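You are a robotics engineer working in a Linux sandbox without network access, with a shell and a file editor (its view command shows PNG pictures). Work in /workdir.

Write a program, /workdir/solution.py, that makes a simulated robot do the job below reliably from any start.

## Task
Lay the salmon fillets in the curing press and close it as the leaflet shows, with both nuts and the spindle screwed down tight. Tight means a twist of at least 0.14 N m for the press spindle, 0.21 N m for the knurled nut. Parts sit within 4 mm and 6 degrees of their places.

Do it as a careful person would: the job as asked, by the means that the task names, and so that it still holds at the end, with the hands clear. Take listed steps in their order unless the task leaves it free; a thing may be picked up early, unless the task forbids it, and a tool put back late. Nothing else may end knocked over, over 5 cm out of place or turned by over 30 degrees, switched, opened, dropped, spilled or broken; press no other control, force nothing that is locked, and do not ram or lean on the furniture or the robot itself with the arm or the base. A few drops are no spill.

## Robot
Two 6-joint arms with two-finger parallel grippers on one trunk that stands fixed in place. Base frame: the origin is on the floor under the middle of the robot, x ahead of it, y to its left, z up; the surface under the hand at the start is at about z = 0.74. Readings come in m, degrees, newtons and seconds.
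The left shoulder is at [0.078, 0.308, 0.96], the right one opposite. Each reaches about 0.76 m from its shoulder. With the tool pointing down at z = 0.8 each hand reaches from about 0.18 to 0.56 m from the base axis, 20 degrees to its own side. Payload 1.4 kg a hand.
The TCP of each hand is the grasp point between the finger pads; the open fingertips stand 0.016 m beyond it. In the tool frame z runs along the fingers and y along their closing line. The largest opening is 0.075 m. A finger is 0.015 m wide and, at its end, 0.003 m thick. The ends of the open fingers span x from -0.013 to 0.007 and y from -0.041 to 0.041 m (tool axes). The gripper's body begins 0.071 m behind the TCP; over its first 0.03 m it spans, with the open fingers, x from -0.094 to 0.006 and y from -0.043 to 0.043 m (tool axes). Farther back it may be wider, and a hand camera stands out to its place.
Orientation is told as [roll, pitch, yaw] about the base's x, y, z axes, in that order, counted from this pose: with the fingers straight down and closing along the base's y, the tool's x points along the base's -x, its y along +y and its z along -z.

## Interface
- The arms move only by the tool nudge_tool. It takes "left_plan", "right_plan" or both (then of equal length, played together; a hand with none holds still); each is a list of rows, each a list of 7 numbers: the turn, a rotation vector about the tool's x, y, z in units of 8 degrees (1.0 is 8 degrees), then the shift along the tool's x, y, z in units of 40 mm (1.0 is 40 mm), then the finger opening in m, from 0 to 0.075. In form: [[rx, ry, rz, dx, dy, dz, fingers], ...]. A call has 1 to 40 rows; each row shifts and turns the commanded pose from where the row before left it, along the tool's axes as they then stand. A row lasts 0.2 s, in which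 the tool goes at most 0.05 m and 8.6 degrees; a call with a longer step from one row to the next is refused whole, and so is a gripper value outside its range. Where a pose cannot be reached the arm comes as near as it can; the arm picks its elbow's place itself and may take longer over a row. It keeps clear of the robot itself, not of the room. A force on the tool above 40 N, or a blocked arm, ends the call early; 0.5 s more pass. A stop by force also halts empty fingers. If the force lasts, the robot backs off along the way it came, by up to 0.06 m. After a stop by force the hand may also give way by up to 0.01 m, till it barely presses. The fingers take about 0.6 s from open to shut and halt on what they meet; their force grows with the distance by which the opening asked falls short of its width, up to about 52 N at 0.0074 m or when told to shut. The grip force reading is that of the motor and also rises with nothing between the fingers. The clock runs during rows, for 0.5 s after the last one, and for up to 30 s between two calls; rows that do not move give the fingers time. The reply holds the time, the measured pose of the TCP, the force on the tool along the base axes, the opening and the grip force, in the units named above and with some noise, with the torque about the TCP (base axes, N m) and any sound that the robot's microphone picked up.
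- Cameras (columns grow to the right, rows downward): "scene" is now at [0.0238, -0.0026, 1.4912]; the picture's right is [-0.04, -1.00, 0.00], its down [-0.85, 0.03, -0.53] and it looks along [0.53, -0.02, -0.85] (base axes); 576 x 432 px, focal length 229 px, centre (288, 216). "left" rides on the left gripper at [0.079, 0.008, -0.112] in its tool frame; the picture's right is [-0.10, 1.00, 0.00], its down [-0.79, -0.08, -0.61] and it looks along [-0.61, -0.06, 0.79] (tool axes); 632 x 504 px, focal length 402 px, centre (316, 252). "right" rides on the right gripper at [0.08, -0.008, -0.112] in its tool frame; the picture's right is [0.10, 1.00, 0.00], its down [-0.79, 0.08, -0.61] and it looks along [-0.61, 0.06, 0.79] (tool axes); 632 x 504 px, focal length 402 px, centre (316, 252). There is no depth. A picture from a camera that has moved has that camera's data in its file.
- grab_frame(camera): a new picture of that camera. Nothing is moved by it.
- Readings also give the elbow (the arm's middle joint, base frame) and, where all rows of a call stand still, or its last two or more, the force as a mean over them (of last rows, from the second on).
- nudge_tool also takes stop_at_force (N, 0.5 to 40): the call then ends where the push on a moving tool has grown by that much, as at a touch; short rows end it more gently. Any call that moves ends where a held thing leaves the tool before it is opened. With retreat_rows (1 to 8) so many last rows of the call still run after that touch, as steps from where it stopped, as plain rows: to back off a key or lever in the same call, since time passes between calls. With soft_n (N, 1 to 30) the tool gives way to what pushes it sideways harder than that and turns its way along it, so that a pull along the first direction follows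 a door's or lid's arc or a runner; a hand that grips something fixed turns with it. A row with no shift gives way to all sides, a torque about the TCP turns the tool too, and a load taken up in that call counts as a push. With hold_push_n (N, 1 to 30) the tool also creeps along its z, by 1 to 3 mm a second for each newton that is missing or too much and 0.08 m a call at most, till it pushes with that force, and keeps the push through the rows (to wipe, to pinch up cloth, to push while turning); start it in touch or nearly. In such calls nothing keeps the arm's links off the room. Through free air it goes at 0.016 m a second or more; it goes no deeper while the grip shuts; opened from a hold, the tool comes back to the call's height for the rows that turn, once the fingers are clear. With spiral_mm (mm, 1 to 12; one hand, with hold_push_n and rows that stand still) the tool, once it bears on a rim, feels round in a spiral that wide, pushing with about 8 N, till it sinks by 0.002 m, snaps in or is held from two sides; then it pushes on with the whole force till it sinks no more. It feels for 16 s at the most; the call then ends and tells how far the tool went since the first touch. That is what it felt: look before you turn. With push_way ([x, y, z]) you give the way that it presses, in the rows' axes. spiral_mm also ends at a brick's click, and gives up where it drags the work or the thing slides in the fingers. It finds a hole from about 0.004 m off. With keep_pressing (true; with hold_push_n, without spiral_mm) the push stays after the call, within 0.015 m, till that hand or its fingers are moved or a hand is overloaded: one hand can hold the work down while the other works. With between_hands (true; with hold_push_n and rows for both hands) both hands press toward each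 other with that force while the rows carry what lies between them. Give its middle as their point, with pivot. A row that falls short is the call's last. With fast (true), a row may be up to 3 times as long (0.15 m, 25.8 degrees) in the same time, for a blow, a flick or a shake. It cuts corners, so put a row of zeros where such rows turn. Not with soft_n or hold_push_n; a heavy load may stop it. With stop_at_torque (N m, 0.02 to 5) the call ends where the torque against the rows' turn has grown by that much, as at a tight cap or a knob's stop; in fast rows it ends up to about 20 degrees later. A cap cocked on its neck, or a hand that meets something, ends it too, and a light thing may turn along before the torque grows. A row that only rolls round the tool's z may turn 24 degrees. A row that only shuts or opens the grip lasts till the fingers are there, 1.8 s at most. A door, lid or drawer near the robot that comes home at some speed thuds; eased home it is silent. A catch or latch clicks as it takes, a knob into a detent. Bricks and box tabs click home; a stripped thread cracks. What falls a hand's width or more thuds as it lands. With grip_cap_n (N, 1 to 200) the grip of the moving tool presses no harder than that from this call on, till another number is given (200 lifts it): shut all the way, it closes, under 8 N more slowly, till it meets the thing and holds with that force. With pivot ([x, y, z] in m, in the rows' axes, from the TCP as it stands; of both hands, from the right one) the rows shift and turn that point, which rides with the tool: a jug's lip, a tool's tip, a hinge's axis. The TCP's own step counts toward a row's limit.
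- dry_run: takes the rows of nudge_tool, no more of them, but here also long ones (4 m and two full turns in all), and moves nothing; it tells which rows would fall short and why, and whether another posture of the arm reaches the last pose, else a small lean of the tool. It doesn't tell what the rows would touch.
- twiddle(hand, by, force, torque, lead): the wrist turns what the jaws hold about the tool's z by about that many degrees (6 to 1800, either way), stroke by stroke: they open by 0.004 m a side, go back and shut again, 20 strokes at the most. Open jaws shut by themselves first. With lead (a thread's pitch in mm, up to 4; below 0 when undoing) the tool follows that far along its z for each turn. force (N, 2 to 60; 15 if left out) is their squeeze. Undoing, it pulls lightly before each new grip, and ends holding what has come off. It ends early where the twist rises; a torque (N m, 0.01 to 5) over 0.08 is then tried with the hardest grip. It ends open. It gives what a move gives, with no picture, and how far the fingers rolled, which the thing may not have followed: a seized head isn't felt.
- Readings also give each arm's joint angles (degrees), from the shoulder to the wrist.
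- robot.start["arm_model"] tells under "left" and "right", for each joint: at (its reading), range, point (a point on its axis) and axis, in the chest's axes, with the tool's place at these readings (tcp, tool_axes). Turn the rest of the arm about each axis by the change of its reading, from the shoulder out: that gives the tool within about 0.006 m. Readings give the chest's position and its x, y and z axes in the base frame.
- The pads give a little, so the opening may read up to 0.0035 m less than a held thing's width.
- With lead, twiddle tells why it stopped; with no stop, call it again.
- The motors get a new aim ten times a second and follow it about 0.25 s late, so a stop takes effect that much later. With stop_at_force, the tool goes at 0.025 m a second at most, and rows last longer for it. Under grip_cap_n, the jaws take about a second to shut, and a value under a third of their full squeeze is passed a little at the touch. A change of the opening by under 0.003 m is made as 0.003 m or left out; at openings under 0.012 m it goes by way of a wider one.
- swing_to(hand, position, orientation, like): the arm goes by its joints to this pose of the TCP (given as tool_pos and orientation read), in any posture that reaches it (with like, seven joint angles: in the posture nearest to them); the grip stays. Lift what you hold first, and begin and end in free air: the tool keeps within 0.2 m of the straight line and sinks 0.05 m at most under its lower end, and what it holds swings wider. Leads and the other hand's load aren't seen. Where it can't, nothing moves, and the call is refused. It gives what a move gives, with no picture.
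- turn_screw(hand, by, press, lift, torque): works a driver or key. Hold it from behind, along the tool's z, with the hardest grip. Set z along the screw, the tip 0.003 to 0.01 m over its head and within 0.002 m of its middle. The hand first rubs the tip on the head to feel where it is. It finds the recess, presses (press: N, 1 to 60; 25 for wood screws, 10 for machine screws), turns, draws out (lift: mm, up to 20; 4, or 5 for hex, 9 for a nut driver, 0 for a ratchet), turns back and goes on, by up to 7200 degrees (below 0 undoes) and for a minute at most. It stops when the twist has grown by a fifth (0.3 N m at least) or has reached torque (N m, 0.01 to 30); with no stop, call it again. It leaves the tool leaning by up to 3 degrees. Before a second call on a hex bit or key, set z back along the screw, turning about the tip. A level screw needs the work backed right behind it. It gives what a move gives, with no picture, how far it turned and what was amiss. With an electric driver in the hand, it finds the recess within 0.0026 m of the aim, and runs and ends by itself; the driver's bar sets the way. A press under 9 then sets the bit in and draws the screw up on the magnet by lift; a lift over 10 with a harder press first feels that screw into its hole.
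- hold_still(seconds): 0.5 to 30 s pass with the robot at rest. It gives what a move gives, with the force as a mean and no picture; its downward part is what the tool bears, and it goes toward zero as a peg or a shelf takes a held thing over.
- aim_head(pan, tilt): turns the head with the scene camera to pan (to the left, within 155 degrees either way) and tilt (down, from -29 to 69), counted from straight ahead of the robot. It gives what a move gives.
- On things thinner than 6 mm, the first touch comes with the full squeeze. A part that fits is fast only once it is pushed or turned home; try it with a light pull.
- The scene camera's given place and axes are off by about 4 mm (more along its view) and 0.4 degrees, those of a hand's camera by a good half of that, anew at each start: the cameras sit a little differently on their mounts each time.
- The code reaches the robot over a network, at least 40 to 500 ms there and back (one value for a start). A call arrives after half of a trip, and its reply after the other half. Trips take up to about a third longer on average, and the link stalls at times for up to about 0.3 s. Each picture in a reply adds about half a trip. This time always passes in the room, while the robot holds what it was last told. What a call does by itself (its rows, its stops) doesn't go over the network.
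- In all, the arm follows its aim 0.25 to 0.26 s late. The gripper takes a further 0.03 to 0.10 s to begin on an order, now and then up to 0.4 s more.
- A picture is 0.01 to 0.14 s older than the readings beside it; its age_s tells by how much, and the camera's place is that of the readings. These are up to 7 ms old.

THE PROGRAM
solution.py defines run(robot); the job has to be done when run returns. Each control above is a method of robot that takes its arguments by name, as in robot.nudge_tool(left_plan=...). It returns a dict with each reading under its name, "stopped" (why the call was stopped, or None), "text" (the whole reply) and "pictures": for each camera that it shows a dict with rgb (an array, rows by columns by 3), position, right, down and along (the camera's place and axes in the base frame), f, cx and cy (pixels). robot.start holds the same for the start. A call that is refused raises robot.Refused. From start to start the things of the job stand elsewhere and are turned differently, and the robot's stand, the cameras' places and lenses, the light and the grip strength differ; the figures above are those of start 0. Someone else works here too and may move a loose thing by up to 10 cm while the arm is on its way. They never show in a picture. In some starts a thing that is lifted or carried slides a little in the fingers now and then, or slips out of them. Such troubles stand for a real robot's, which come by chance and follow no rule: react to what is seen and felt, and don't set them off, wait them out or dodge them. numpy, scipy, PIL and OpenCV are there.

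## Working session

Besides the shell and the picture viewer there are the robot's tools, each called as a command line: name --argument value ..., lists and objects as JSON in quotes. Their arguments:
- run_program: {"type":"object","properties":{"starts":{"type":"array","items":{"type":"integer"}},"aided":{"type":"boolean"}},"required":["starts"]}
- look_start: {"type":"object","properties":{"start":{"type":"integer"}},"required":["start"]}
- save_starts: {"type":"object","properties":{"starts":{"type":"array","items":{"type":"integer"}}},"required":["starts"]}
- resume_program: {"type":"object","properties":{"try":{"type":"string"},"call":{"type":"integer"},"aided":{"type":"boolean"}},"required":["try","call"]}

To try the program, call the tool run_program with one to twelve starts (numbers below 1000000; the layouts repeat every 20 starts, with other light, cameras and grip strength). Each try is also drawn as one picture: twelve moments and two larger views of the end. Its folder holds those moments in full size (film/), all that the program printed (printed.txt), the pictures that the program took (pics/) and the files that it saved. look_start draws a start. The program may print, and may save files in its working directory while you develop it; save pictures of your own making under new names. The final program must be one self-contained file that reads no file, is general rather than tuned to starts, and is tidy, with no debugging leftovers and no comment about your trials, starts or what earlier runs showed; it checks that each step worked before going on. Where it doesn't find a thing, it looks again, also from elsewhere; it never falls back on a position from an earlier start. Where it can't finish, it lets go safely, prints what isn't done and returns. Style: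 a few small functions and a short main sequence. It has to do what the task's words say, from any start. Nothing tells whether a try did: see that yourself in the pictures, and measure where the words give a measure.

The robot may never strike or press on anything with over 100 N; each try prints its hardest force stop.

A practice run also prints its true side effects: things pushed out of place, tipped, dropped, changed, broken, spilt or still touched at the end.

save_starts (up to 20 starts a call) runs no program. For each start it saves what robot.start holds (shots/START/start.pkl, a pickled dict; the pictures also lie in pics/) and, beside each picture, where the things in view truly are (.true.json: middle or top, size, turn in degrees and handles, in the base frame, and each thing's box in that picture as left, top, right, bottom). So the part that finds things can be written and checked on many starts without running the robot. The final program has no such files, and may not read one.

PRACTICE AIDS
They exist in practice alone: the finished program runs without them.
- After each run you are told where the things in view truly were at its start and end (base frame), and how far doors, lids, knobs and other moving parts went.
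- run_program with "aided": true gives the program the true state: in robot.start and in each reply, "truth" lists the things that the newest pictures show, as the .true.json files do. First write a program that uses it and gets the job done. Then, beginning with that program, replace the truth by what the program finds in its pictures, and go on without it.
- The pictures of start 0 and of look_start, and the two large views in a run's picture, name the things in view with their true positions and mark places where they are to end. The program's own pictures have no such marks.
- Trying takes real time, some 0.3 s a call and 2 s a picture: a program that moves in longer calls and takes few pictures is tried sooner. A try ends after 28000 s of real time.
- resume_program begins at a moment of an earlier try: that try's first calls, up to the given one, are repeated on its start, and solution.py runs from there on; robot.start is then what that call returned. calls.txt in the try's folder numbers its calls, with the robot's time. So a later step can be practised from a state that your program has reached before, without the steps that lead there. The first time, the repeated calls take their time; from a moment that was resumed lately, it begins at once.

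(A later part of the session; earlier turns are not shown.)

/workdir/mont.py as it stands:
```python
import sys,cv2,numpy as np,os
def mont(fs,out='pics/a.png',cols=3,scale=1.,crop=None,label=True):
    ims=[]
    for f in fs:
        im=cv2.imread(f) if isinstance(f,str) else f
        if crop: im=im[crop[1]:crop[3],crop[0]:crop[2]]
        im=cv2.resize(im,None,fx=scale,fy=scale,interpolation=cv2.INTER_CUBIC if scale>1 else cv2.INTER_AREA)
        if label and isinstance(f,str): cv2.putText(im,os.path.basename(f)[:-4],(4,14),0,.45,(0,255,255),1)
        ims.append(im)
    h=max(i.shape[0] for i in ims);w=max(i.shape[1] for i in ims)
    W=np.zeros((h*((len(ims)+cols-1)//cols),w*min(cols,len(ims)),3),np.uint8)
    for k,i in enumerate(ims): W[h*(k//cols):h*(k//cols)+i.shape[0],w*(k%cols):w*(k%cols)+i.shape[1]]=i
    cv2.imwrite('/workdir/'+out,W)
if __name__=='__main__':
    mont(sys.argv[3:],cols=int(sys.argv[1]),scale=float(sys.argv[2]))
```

run_program --starts '[0,1,2,5,6,9,12,13,14,17]' --aided true

```text
start 0: the program ran to its end; ended at 73 s after 42 calls; force stops 0; side effects: none; picture: runs/007_start0/film.png
truly, at the start (base frame, m): press base middle [0.483, 0.052, 0.822], turned -92.0 degrees; curing dish middle [0.41, 0.313, 0.758], turned -88.0 degrees; drain rack middle [0.551, 0.307, 0.769], turned -94.0 degrees; salmon fillet middle [0.419, -0.144, 0.761], turned -96.0 degrees; lemon slice middle [0.6, -0.437, 0.745], turned -83.0 degrees; cucumber slice middle [0.79, -0.255, 0.745], turned 90.0 degrees; salmon fillet middle [0.426, -0.273, 0.761], turned -150.0 degrees; lemon slice middle [0.347, -0.438, 0.745], turned 117.0 degrees; cucumber slice middle [0.475, -0.418, 0.745], turned 26.0 degrees; juniper sachet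 middle [0.367, 0.023, 0.749], turned -174.0 degrees; press plate middle [0.589, -0.182, 0.753], turned -172.0 degrees; press beam middle [0.637, 0.065, 0.75], turned -92.0 degrees; collar middle [0.554, 0.467, 0.744], turned 6.0 degrees; collar middle [0.649, 0.298, 0.744], turned -110.0 degrees; press spindle middle [0.728, -0.151, 0.756], turned -171.0 degrees; knurled nut middle [0.362, 0.144, 0.748], turned 136.0 degrees
truly, at the end (base frame, m): press base middle [0.483, 0.052, 0.822], turned -92.0 degrees; curing dish middle [0.41, 0.313, 0.758], turned -88.0 degrees; drain rack middle [0.551, 0.307, 0.769], turned -94.0 degrees; salmon fillet middle [0.419, -0.144, 0.761], turned -96.0 degrees; lemon slice middle [0.6, -0.437, 0.745], turned -83.0 degrees; cucumber slice middle [0.79, -0.255, 0.745], turned 90.0 degrees; salmon fillet middle [0.426, -0.273, 0.761], turned -150.0 degrees; lemon slice middle [0.347, -0.438, 0.745], turned 117.0 degrees; cucumber slice middle [0.475, -0.418, 0.745], turned 26.0 degrees; juniper sachet middle [0.367, 0.023, 0.749], turned -174.0 degrees; press plate middle [0.589, -0.182, 0.753], turned -172.0 degrees; thrust cap middle [0.546, -0.3, 0.748], turned -104.0 degrees; press beam middle [0.637, 0.065, 0.75], turned -92.0 degrees; collar middle [0.554, 0.467, 0.744], turned 6.0 degrees; collar middle [0.649, 0.298, 0.744], turned -110.0 degrees; press spindle middle [0.728, -0.151, 0.756], turned -171.0 degrees

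start 1: the program ran to its end; ended at 80 s after 42 calls; force stops 0; side effects: none; picture: runs/007_start1/film.png
truly, at the start (base frame, m): press base middle [0.457, 0.04, 0.822], turned -90.0 degrees; curing dish middle [0.37, 0.315, 0.758], turned -103.0 degrees; drain rack middle [0.517, 0.315, 0.769], turned -90.0 degrees; salmon fillet middle [0.435, -0.344, 0.758], turned -130.0 degrees; lemon slice middle [0.287, -0.184, 0.751], turned -94.0 degrees; cucumber slice middle [0.322, -0.309, 0.753], turned 80.0 degrees; salmon fillet middle [0.354, -0.237, 0.761], turned -89.0 degrees; lemon slice middle [0.321, -0.438, 0.745], turned -143.0 degrees; cucumber slice middle [0.478, -0.222, 0.745], turned -152.0 degrees; juniper sachet middle [0.322, 0.068, 0.749], turned -6.0 degrees; press plate middle [0.594, -0.22, 0.753], turned -84.0 degrees; thrust cap middle [0.477, -0.444, 0.748], turned 100.0 degrees; press beam middle [0.689, -0.001, 0.75], turned -6.0 degrees; collar middle [0.504, 0.44, 0.744], turned 137.0 degrees; collar middle [0.562, 0.469, 0.744], turned -54.0 degrees; press spindle middle [0.75, -0.199, 0.756], turned -115.0 degrees
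truly, at the end (base frame, m): press base middle [0.457, 0.04, 0.822], turned -90.0 degrees; curing dish middle [0.37, 0.315, 0.758], turned -103.0 degrees; drain rack middle [0.517, 0.315, 0.769], turned -90.0 degrees; salmon fillet middle [0.435, -0.344, 0.758], turned -130.0 degrees; lemon slice middle [0.287, -0.184, 0.751], turned -94.0 degrees; cucumber slice middle [0.322, -0.309, 0.753], turned 80.0 degrees; salmon fillet middle [0.354, -0.237, 0.761], turned -89.0 degrees; lemon slice middle [0.321, -0.438, 0.745], turned -143.0 degrees; cucumber slice middle [0.478, -0.222, 0.745], turned -152.0 degrees; juniper sachet middle [0.322, 0.068, 0.749], turned -6.0 degrees; press plate middle [0.594, -0.22, 0.753], turned -84.0 degrees; thrust cap middle [0.477, -0.444, 0.748], turned 100.0 degrees; press beam middle [0.689, -0.001, 0.75], turned -6.0 degrees; collar middle [0.504, 0.44, 0.744], turned 137.0 degrees; collar middle [0.562, 0.469, 0.744], turned -54.0 degrees; press spindle middle [0.75, -0.199, 0.756], turned -115.0 degrees

start 2: the program ran to its end; ended at 86 s after 42 calls; force stops 0; side effects: none; picture: runs/007_start2/film.png
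truly, at the start (base frame, m): press base middle [0.477, -0.056, 0.822], turned -95.0 degrees; curing dish middle [0.377, 0.241, 0.758], turned -88.0 degrees; drain rack middle [0.517, 0.215, 0.769], turned -90.0 degrees; salmon fillet middle [0.309, -0.3, 0.761], turned 130.0 degrees; lemon slice middle [0.495, -0.501, 0.745], turned 32.0 degrees; cucumber slice middle [0.384, -0.406, 0.753], turned -96.0 degrees; salmon fillet middle [0.364, -0.559, 0.753], turned -87.0 degrees; lemon slice middle [0.404, -0.302, 0.753], turned 106.0 degrees; cucumber slice middle [0.497, -0.428, 0.745], turned 123.0 degrees; juniper sachet middle [0.328, -0.039, 0.749], turned -161.0 degrees; press plate middle [0.548, -0.282, 0.753], turned -6.0 degrees; thrust cap middle [0.58, -0.529, 0.748], turned -49.0 degrees; press beam middle [0.605, -0.067, 0.75], turned -90.0 degrees; collar middle [0.481, 0.379, 0.744], turned -40.0 degrees; collar middle [0.605, 0.184, 0.744], turned 44.0 degrees; press spindle middle [0.592, -0.401, 0.777], turned 175.0 degrees
truly, at the end (base frame, m): press base middle [0.477, -0.056, 0.822], turned -95.0 degrees; curing dish middle [0.377, 0.241, 0.758], turned -88.0 degrees; drain rack middle [0.517, 0.215, 0.769], turned -90.0 degrees; salmon fillet middle [0.309, -0.3, 0.761], turned 130.0 degrees; lemon slice middle [0.495, -0.501, 0.745], turned 32.0 degrees; cucumber slice middle [0.384, -0.406, 0.753], turned -96.0 degrees; salmon fillet middle [0.364, -0.559, 0.753], turned -87.0 degrees; lemon slice middle [0.404, -0.302, 0.753], turned 106.0 degrees; cucumber slice middle [0.497, -0.428, 0.745], turned 123.0 degrees; juniper sachet middle [0.328, -0.039, 0.749], turned -161.0 degrees; press plate middle [0.548, -0.282, 0.753],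 turned -6.0 degrees; thrust cap middle [0.58, -0.529, 0.748], turned -49.0 degrees; press beam middle [0.605, -0.067, 0.75], turned -90.0 degrees; collar middle [0.481, 0.379, 0.744], turned -40.0 degrees; collar middle [0.605, 0.184, 0.744], turned 44.0 degrees; press spindle middle [0.592, -0.401, 0.777], turned 175.0 degrees

start 5: the program ran to its end; ended at 72 s after 42 calls; force stops 0; side effects: none; picture: runs/007_start5/film.png
truly, at the start (base frame, m): press base middle [0.48, 0.121, 0.822], turned -89.0 degrees; curing dish middle [0.366, 0.416, 0.758], turned 85.0 degrees; drain rack middle [0.51, 0.381, 0.769], turned -88.0 degrees; salmon fillet middle [0.372, -0.082, 0.761], turned -94.0 degrees; lemon slice middle [0.302, -0.228, 0.752], turned 150.0 degrees; cucumber slice middle [0.709, -0.24, 0.745], turned -141.0 degrees; salmon fillet middle [0.37, -0.157, 0.761], turned -88.0 degrees; lemon slice middle [0.461, -0.385, 0.745], turned -139.0 degrees; cucumber slice middle [0.436, -0.294, 0.751], turned -88.0 degrees; juniper sachet middle [0.325, 0.1, 0.749], turned -3.0 degrees; press plate middle [0.536, -0.199, 0.753], turned 2.0 degrees; thrust cap middle [0.709, -0.062, 0.748], turned -105.0 degrees; press beam middle [0.611, 0.111, 0.75], turned -90.0 degrees; collar middle [0.601, 0.476, 0.744], turned -92.0 degrees; press spindle middle [0.592, -0.377, 0.756], turned -31.0 degrees; knurled nut middle [0.33, 0.026, 0.748], turned 139.0 degrees
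truly, at the end (base frame, m): press base middle [0.48, 0.121, 0.822], turned -89.0 degrees; curing dish middle [0.366, 0.416, 0.758], turned 85.0 degrees; drain rack middle [0.51, 0.381, 0.769], turned -88.0 degrees; salmon fillet middle [0.372, -0.082, 0.761], turned -94.0 degrees; lemon slice middle [0.302, -0.228, 0.752], turned 150.0 degrees; cucumber slice middle [0.709, -0.24, 0.745], turned -141.0 degrees; salmon fillet middle [0.37, -0.157, 0.761], turned -88.0 degrees; lemon slice middle [0.461, -0.385, 0.745], turned -139.0 degrees; cucumber slice middle [0.436, -0.294, 0.751], turned -88.0 degrees; juniper sachet middle [0.325, 0.1, 0.749], turned -3.0 degrees; press plate middle [0.536, -0.199, 0.753], turned 2.0 degrees; thrust cap middle [0.709, -0.062, 0.748], turned -105.0 degrees; press beam middle [0.611, 0.111, 0.75], turned -90.0 degrees; collar middle [0.601, 0.476, 0.744], turned -92.0 degrees; collar middle [0.604, 0.305, 0.744], turned -107.0 degrees; press spindle middle [0.592, -0.377, 0.756], turned -31.0 degrees

start 6: the program ran to its end; ended at 74 s after 42 calls; force stops 0; side effects: none; picture: runs/007_start6/film.png
truly, at the start (base frame, m): press base middle [0.54, 0.051, 0.822], turned -90.0 degrees; curing dish middle [0.431, 0.32, 0.758], turned -93.0 degrees; drain rack middle [0.573, 0.317, 0.769], turned -92.0 degrees; salmon fillet middle [0.373, -0.125, 0.761], turned -177.0 degrees; lemon slice middle [0.349, -0.386, 0.75], turned 126.0 degrees; cucumber slice middle [0.465, -0.425, 0.745], turned -26.0 degrees; salmon fillet middle [0.405, -0.223, 0.761], turned -84.0 degrees; lemon slice middle [0.413, -0.356, 0.753], turned -174.0 degrees; juniper sachet middle [0.4, -0.003, 0.749], turned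 148.0 degrees; press plate middle [0.58, -0.207, 0.753], turned -94.0 degrees; thrust cap middle [0.556, -0.436, 0.748], turned 8.0 degrees; press beam middle [0.652, 0.04, 0.75], turned -90.0 degrees; collar middle [0.662, 0.37, 0.744], turned -90.0 degrees; collar middle [0.447, 0.485, 0.744], turned 62.0 degrees; press spindle middle [0.794, -0.201, 0.756], turned 133.0 degrees; knurled nut middle [0.415, 0.124, 0.748], turned 24.0 degrees
truly, at the end (base frame, m): press base middle [0.54, 0.051, 0.822], turned -90.0 degrees; curing dish middle [0.431, 0.32, 0.758], turned -93.0 degrees; drain rack middle [0.573, 0.317, 0.769], turned -92.0 degrees; salmon fillet middle [0.373, -0.125, 0.761], turned -177.0 degrees; lemon slice middle [0.349, -0.386, 0.75], turned 126.0 degrees; cucumber slice middle [0.465, -0.425, 0.745], turned -26.0 degrees; salmon fillet middle [0.405, -0.223, 0.761], turned -84.0 degrees; lemon slice middle [0.413, -0.356, 0.753], turned -174.0 degrees; cucumber slice middle [0.713, -0.386, 0.745], turned -28.0 degrees; juniper sachet middle [0.4, -0.003, 0.749], turned 148.0 degrees; press plate middle [0.58, -0.207, 0.753], turned -94.0 degrees; thrust cap middle [0.556, -0.436, 0.748], turned 8.0 degrees; press beam middle [0.652, 0.04, 0.75], turned -90.0 degrees; collar middle [0.662, 0.37, 0.744], turned -90.0 degrees; collar middle [0.447, 0.485, 0.744], turned 62.0 degrees; press spindle middle [0.794, -0.201, 0.756], turned 133.0 degrees

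start 9: the program ran to its end; ended at 76 s after 42 calls; force stops 0; side effects: none; picture: runs/007_start9/film.png
truly, at the start (base frame, m): press base middle [0.459, 0.056, 0.822], turned -92.0 degrees; curing dish middle [0.364, 0.337, 0.758], turned 88.0 degrees; drain rack middle [0.507, 0.328, 0.769], turned -90.0 degrees; salmon fillet middle [0.389, -0.193, 0.761], turned -47.0 degrees; lemon slice middle [0.338, -0.279, 0.753], turned -90.0 degrees; cucumber slice middle [0.443, -0.341, 0.753], turned -167.0 degrees; salmon fillet middle [0.34, -0.412, 0.758], turned -60.0 degrees; lemon slice middle [0.573, -0.435, 0.745], turned 2.0 degrees; cucumber slice middle [0.499, -0.419, 0.745], turned -110.0 degrees; juniper sachet middle [0.319, 0.01, 0.749], turned -2.0 degrees; press plate middle [0.522, -0.215, 0.753], turned -90.0 degrees; thrust cap middle [0.65, -0.431, 0.748], turned 81.0 degrees; press beam middle [0.755, -0.086, 0.75], turned -98.0 degrees; collar middle [0.503, 0.467, 0.744], turned -145.0 degrees; collar middle [0.61, 0.282, 0.744], turned -90.0 degrees; press spindle middle [0.686, -0.28, 0.756], turned 49.0 degrees
truly, at the end (base frame, m): press base middle [0.459, 0.056, 0.822], turned -92.0 degrees; curing dish middle [0.364, 0.337, 0.758], turned 88.0 degrees; drain rack middle [0.507, 0.328, 0.769], turned -90.0 degrees; salmon fillet middle [0.389, -0.193, 0.761], turned -47.0 degrees; lemon slice middle [0.338, -0.279, 0.753], turned -90.0 degrees; cucumber slice middle [0.443, -0.341, 0.753], turned -167.0 degrees; salmon fillet middle [0.34, -0.412, 0.758], turned -60.0 degrees; lemon slice middle [0.573, -0.435, 0.745], turned 2.0 degrees; cucumber slice middle [0.499, -0.419, 0.745], turned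 -110.0 degrees; juniper sachet middle [0.319, 0.01, 0.749], turned -2.0 degrees; press plate middle [0.522, -0.215, 0.753], turned -90.0 degrees; thrust cap middle [0.65, -0.431, 0.748], turned 81.0 degrees; press beam middle [0.755, -0.086, 0.75], turned -98.0 degrees; collar middle [0.503, 0.467, 0.744], turned -145.0 degrees; collar middle [0.61, 0.282, 0.744], turned -90.0 degrees; press spindle middle [0.686, -0.28, 0.756], turned 49.0 degrees

start 12: the program ran to its end; ended at 71 s after 42 calls; force stops 0; side effects: none; picture: runs/007_start12/film.png
truly, at the start (base frame, m): press base middle [0.529, 0.063, 0.822], turned -91.0 degrees; curing dish middle [0.418, 0.323, 0.758], turned -101.0 degrees; drain rack middle [0.578, 0.36, 0.769], turned -90.0 degrees; salmon fillet middle [0.345, -0.155, 0.76], turned 11.0 degrees; lemon slice middle [0.463, -0.188, 0.753], turned 168.0 degrees; cucumber slice middle [0.77, -0.151, 0.745], turned 20.0 degrees; salmon fillet middle [0.401, -0.268, 0.761], turned 77.0 degrees; lemon slice middle [0.397, -0.384, 0.753], turned -47.0 degrees; cucumber slice middle [0.719, -0.228, 0.745], turned 108.0 degrees; juniper sachet middle [0.351, 0.039, 0.749], turned -1.0 degrees; press plate middle [0.561, -0.198, 0.753], turned -92.0 degrees; thrust cap middle [0.547, -0.321, 0.748], turned -64.0 degrees; press beam middle [0.657, 0.032, 0.75], turned -89.0 degrees; collar middle [0.635, 0.238, 0.744], turned -106.0 degrees; collar middle [0.664, 0.327, 0.744], turned -87.0 degrees; press spindle middle [0.543, -0.418, 0.756], turned 36.0 degrees
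truly, at the end (base frame, m): press base middle [0.529, 0.063, 0.822], turned -91.0 degrees; curing dish middle [0.418, 0.323, 0.758], turned -101.0 degrees; drain rack middle [0.578, 0.36, 0.769], turned -90.0 degrees; salmon fillet middle [0.345, -0.155, 0.76], turned 11.0 degrees; lemon slice middle [0.463, -0.188, 0.753], turned 168.0 degrees; cucumber slice middle [0.77, -0.151, 0.745], turned 20.0 degrees; salmon fillet middle [0.401, -0.268, 0.761], turned 77.0 degrees; lemon slice middle [0.397, -0.384, 0.753], turned -47.0 degrees; cucumber slice middle [0.719, -0.228, 0.745], turned 108.0 degrees; juniper sachet middle [0.351, 0.039, 0.749], turned -1.0 degrees; press plate middle [0.561, -0.198, 0.753], turned -92.0 degrees; thrust cap middle [0.547, -0.321, 0.748], turned -64.0 degrees; press beam middle [0.657, 0.032, 0.75], turned -89.0 degrees; collar middle [0.635, 0.238, 0.744], turned -106.0 degrees; collar middle [0.664, 0.327, 0.744], turned -87.0 degrees; press spindle middle [0.543, -0.418, 0.756], turned 36.0 degrees

start 13: the program ran to its end; ended at 83 s after 42 calls; force stops 0; side effects: none; picture: runs/007_start13/film.png
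truly, at the start (base frame, m): press base middle [0.475, 0.05, 0.822], turned -86.0 degrees; curing dish middle [0.345, 0.331, 0.758], turned -91.0 degrees; drain rack middle [0.493, 0.335, 0.769], turned -101.0 degrees; salmon fillet middle [0.703, -0.149, 0.753], turned 121.0 degrees; lemon slice middle [0.425, -0.161, 0.753], turned 123.0 degrees; cucumber slice middle [0.41, -0.288, 0.753], turned -89.0 degrees; salmon fillet middle [0.327, -0.178, 0.761], turned -35.0 degrees; lemon slice middle [0.385, -0.432, 0.745], turned 10.0 degrees; cucumber slice middle [0.537, -0.425, 0.745], turned -38.0 degrees; juniper sachet middle [0.335, -0.008, 0.749], turned 144.0 degrees; press plate middle [0.527, -0.22, 0.753], turned -89.0 degrees; thrust cap middle [0.509, -0.336, 0.748], turned -91.0 degrees; press beam middle [0.602, 0.04, 0.75], turned -90.0 degrees; collar middle [0.51, 0.518, 0.744], turned -109.0 degrees; collar middle [0.609, 0.282, 0.744], turned -92.0 degrees; press spindle middle [0.742, -0.299, 0.756], turned 131.0 degrees
truly, at the end (base frame, m): press base middle [0.475, 0.05, 0.822], turned -86.0 degrees; curing dish middle [0.345, 0.331, 0.758], turned -91.0 degrees; drain rack middle [0.493, 0.335, 0.769], turned -101.0 degrees; salmon fillet middle [0.703, -0.149, 0.753], turned 121.0 degrees; lemon slice middle [0.425, -0.161, 0.753], turned 123.0 degrees; cucumber slice middle [0.41, -0.288, 0.753], turned -89.0 degrees; salmon fillet middle [0.327, -0.178, 0.761], turned -35.0 degrees; lemon slice middle [0.385, -0.432, 0.745], turned 10.0 degrees; cucumber slice middle [0.537, -0.425, 0.745], turned -38.0 degrees; juniper sachet middle [0.335, -0.008, 0.749], turned 144.0 degrees; press plate middle [0.527, -0.22, 0.753], turned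 -89.0 degrees; thrust cap middle [0.509, -0.336, 0.748], turned -91.0 degrees; press beam middle [0.602, 0.04, 0.75], turned -90.0 degrees; collar middle [0.51, 0.518, 0.744], turned -109.0 degrees; collar middle [0.609, 0.282, 0.744], turned -92.0 degrees; press spindle middle [0.742, -0.299, 0.756], turned 131.0 degrees

start 14: the program ran to its end; ended at 82 s after 42 calls; force stops 0; side effects: none; picture: runs/007_start14/film.png
truly, at the start (base frame, m): press base middle [0.457, -0.01, 0.822], turned -90.0 degrees; curing dish middle [0.346, 0.247, 0.758], turned -89.0 degrees; drain rack middle [0.493, 0.267, 0.769], turned -80.0 degrees; salmon fillet middle [0.354, -0.217, 0.761], turned -89.0 degrees; lemon slice middle [0.336, -0.491, 0.745], turned 21.0 degrees; cucumber slice middle [0.392, -0.354, 0.753], turned -86.0 degrees; salmon fillet middle [0.359, -0.292, 0.761], turned -83.0 degrees; lemon slice middle [0.298, -0.372, 0.752], turned -108.0 degrees; cucumber slice middle [0.396, -0.41, 0.753], turned -46.0 degrees; juniper sachet middle [0.324, 0.0, 0.749], turned 83.0 degrees; press plate middle [0.504, -0.259, 0.753], turned -94.0 degrees; thrust cap middle [0.49, -0.447, 0.748], turned 156.0 degrees; press beam middle [0.698, -0.19, 0.75], turned -89.0 degrees; collar middle [0.536, 0.428, 0.744], turned -161.0 degrees; collar middle [0.583, 0.093, 0.744], turned -20.0 degrees; knurled nut middle [0.327, 0.096, 0.748], turned -130.0 degrees
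truly, at the end (base frame, m): press base middle [0.457, -0.01, 0.822], turned -90.0 degrees; curing dish middle [0.346, 0.247, 0.758], turned -89.0 degrees; drain rack middle [0.493, 0.267, 0.769], turned -80.0 degrees; salmon fillet middle [0.354, -0.217, 0.761], turned -89.0 degrees; lemon slice middle [0.336, -0.491, 0.745], turned 21.0 degrees; cucumber slice middle [0.392, -0.354, 0.753], turned -86.0 degrees; salmon fillet middle [0.359, -0.292, 0.761], turned -83.0 degrees; lemon slice middle [0.298, -0.372, 0.752], turned -108.0 degrees; cucumber slice middle [0.396, -0.41, 0.753], turned -46.0 degrees; juniper sachet middle [0.324, 0.0, 0.749], turned 83.0 degrees; press plate middle [0.504, -0.259, 0.753], turned -94.0 degrees; thrust cap middle [0.49, -0.447, 0.748], turned 156.0 degrees; press beam middle [0.698, -0.19, 0.75], turned -89.0 degrees; collar middle [0.536, 0.428, 0.744], turned -161.0 degrees; collar middle [0.583, 0.093, 0.744], turned -20.0 degrees; press spindle middle [0.685, -0.432, 0.756], turned 146.0 degrees

start 17: the program ran to its end; ended at 80 s after 42 calls; force stops 0; side effects: none; picture: runs/007_start17/film.png
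truly, at the start (base frame, m): press base middle [0.491, -0.016, 0.822], turned -91.0 degrees; curing dish middle [0.419, 0.326, 0.758], turned 78.0 degrees; drain rack middle [0.567, 0.265, 0.769], turned -90.0 degrees; salmon fillet middle [0.418, -0.228, 0.761], turned -92.0 degrees; lemon slice middle [0.498, -0.498, 0.745], turned 158.0 degrees; cucumber slice middle [0.352, -0.379, 0.751], turned 152.0 degrees; salmon fillet middle [0.42, -0.303, 0.761], turned -86.0 degrees; lemon slice middle [0.355, -0.461, 0.75], turned 158.0 degrees; cucumber slice middle [0.451, -0.423, 0.753], turned -49.0 degrees; juniper sachet middle [0.371, 0.162, 0.749], turned -97.0 degrees; press plate middle [0.566, -0.26, 0.753], turned -85.0 degrees; thrust cap middle [0.769, -0.249, 0.748], turned 98.0 degrees; press beam middle [0.658, 0.019, 0.75], turned -90.0 degrees; collar middle [0.468, 0.177, 0.744], turned 129.0 degrees; collar middle [0.657, 0.249, 0.744], turned -21.0 degrees; press spindle middle [0.773, -0.395, 0.756], turned -10.0 degrees
truly, at the end (base frame, m): press base middle [0.491, -0.016, 0.822], turned -91.0 degrees; curing dish middle [0.419, 0.326, 0.758], turned 78.0 degrees; drain rack middle [0.567, 0.265, 0.769], turned -90.0 degrees; salmon fillet middle [0.418, -0.228, 0.761], turned -92.0 degrees; lemon slice middle [0.498, -0.498, 0.745], turned 158.0 degrees; cucumber slice middle [0.352, -0.379, 0.751], turned 152.0 degrees; salmon fillet middle [0.42, -0.303, 0.761], turned -86.0 degrees; lemon slice middle [0.355, -0.461, 0.75], turned 158.0 degrees; cucumber slice middle [0.451, -0.423, 0.753], turned -49.0 degrees; juniper sachet middle [0.371, 0.162, 0.749], turned -97.0 degrees; press plate middle [0.566, -0.26, 0.753], turned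 -85.0 degrees; thrust cap middle [0.769, -0.249, 0.748], turned 98.0 degrees; press beam middle [0.658, 0.019, 0.75], turned -90.0 degrees; collar middle [0.468, 0.177, 0.744], turned 129.0 degrees; collar middle [0.657, 0.249, 0.744], turned -21.0 degrees; press spindle middle [0.773, -0.395, 0.756], turned -10.0 degrees
```

```bash
cd /workdir; python3 mont.py 4 0.72 runs/007_start6/v*.png
```

```text
(no output)
```

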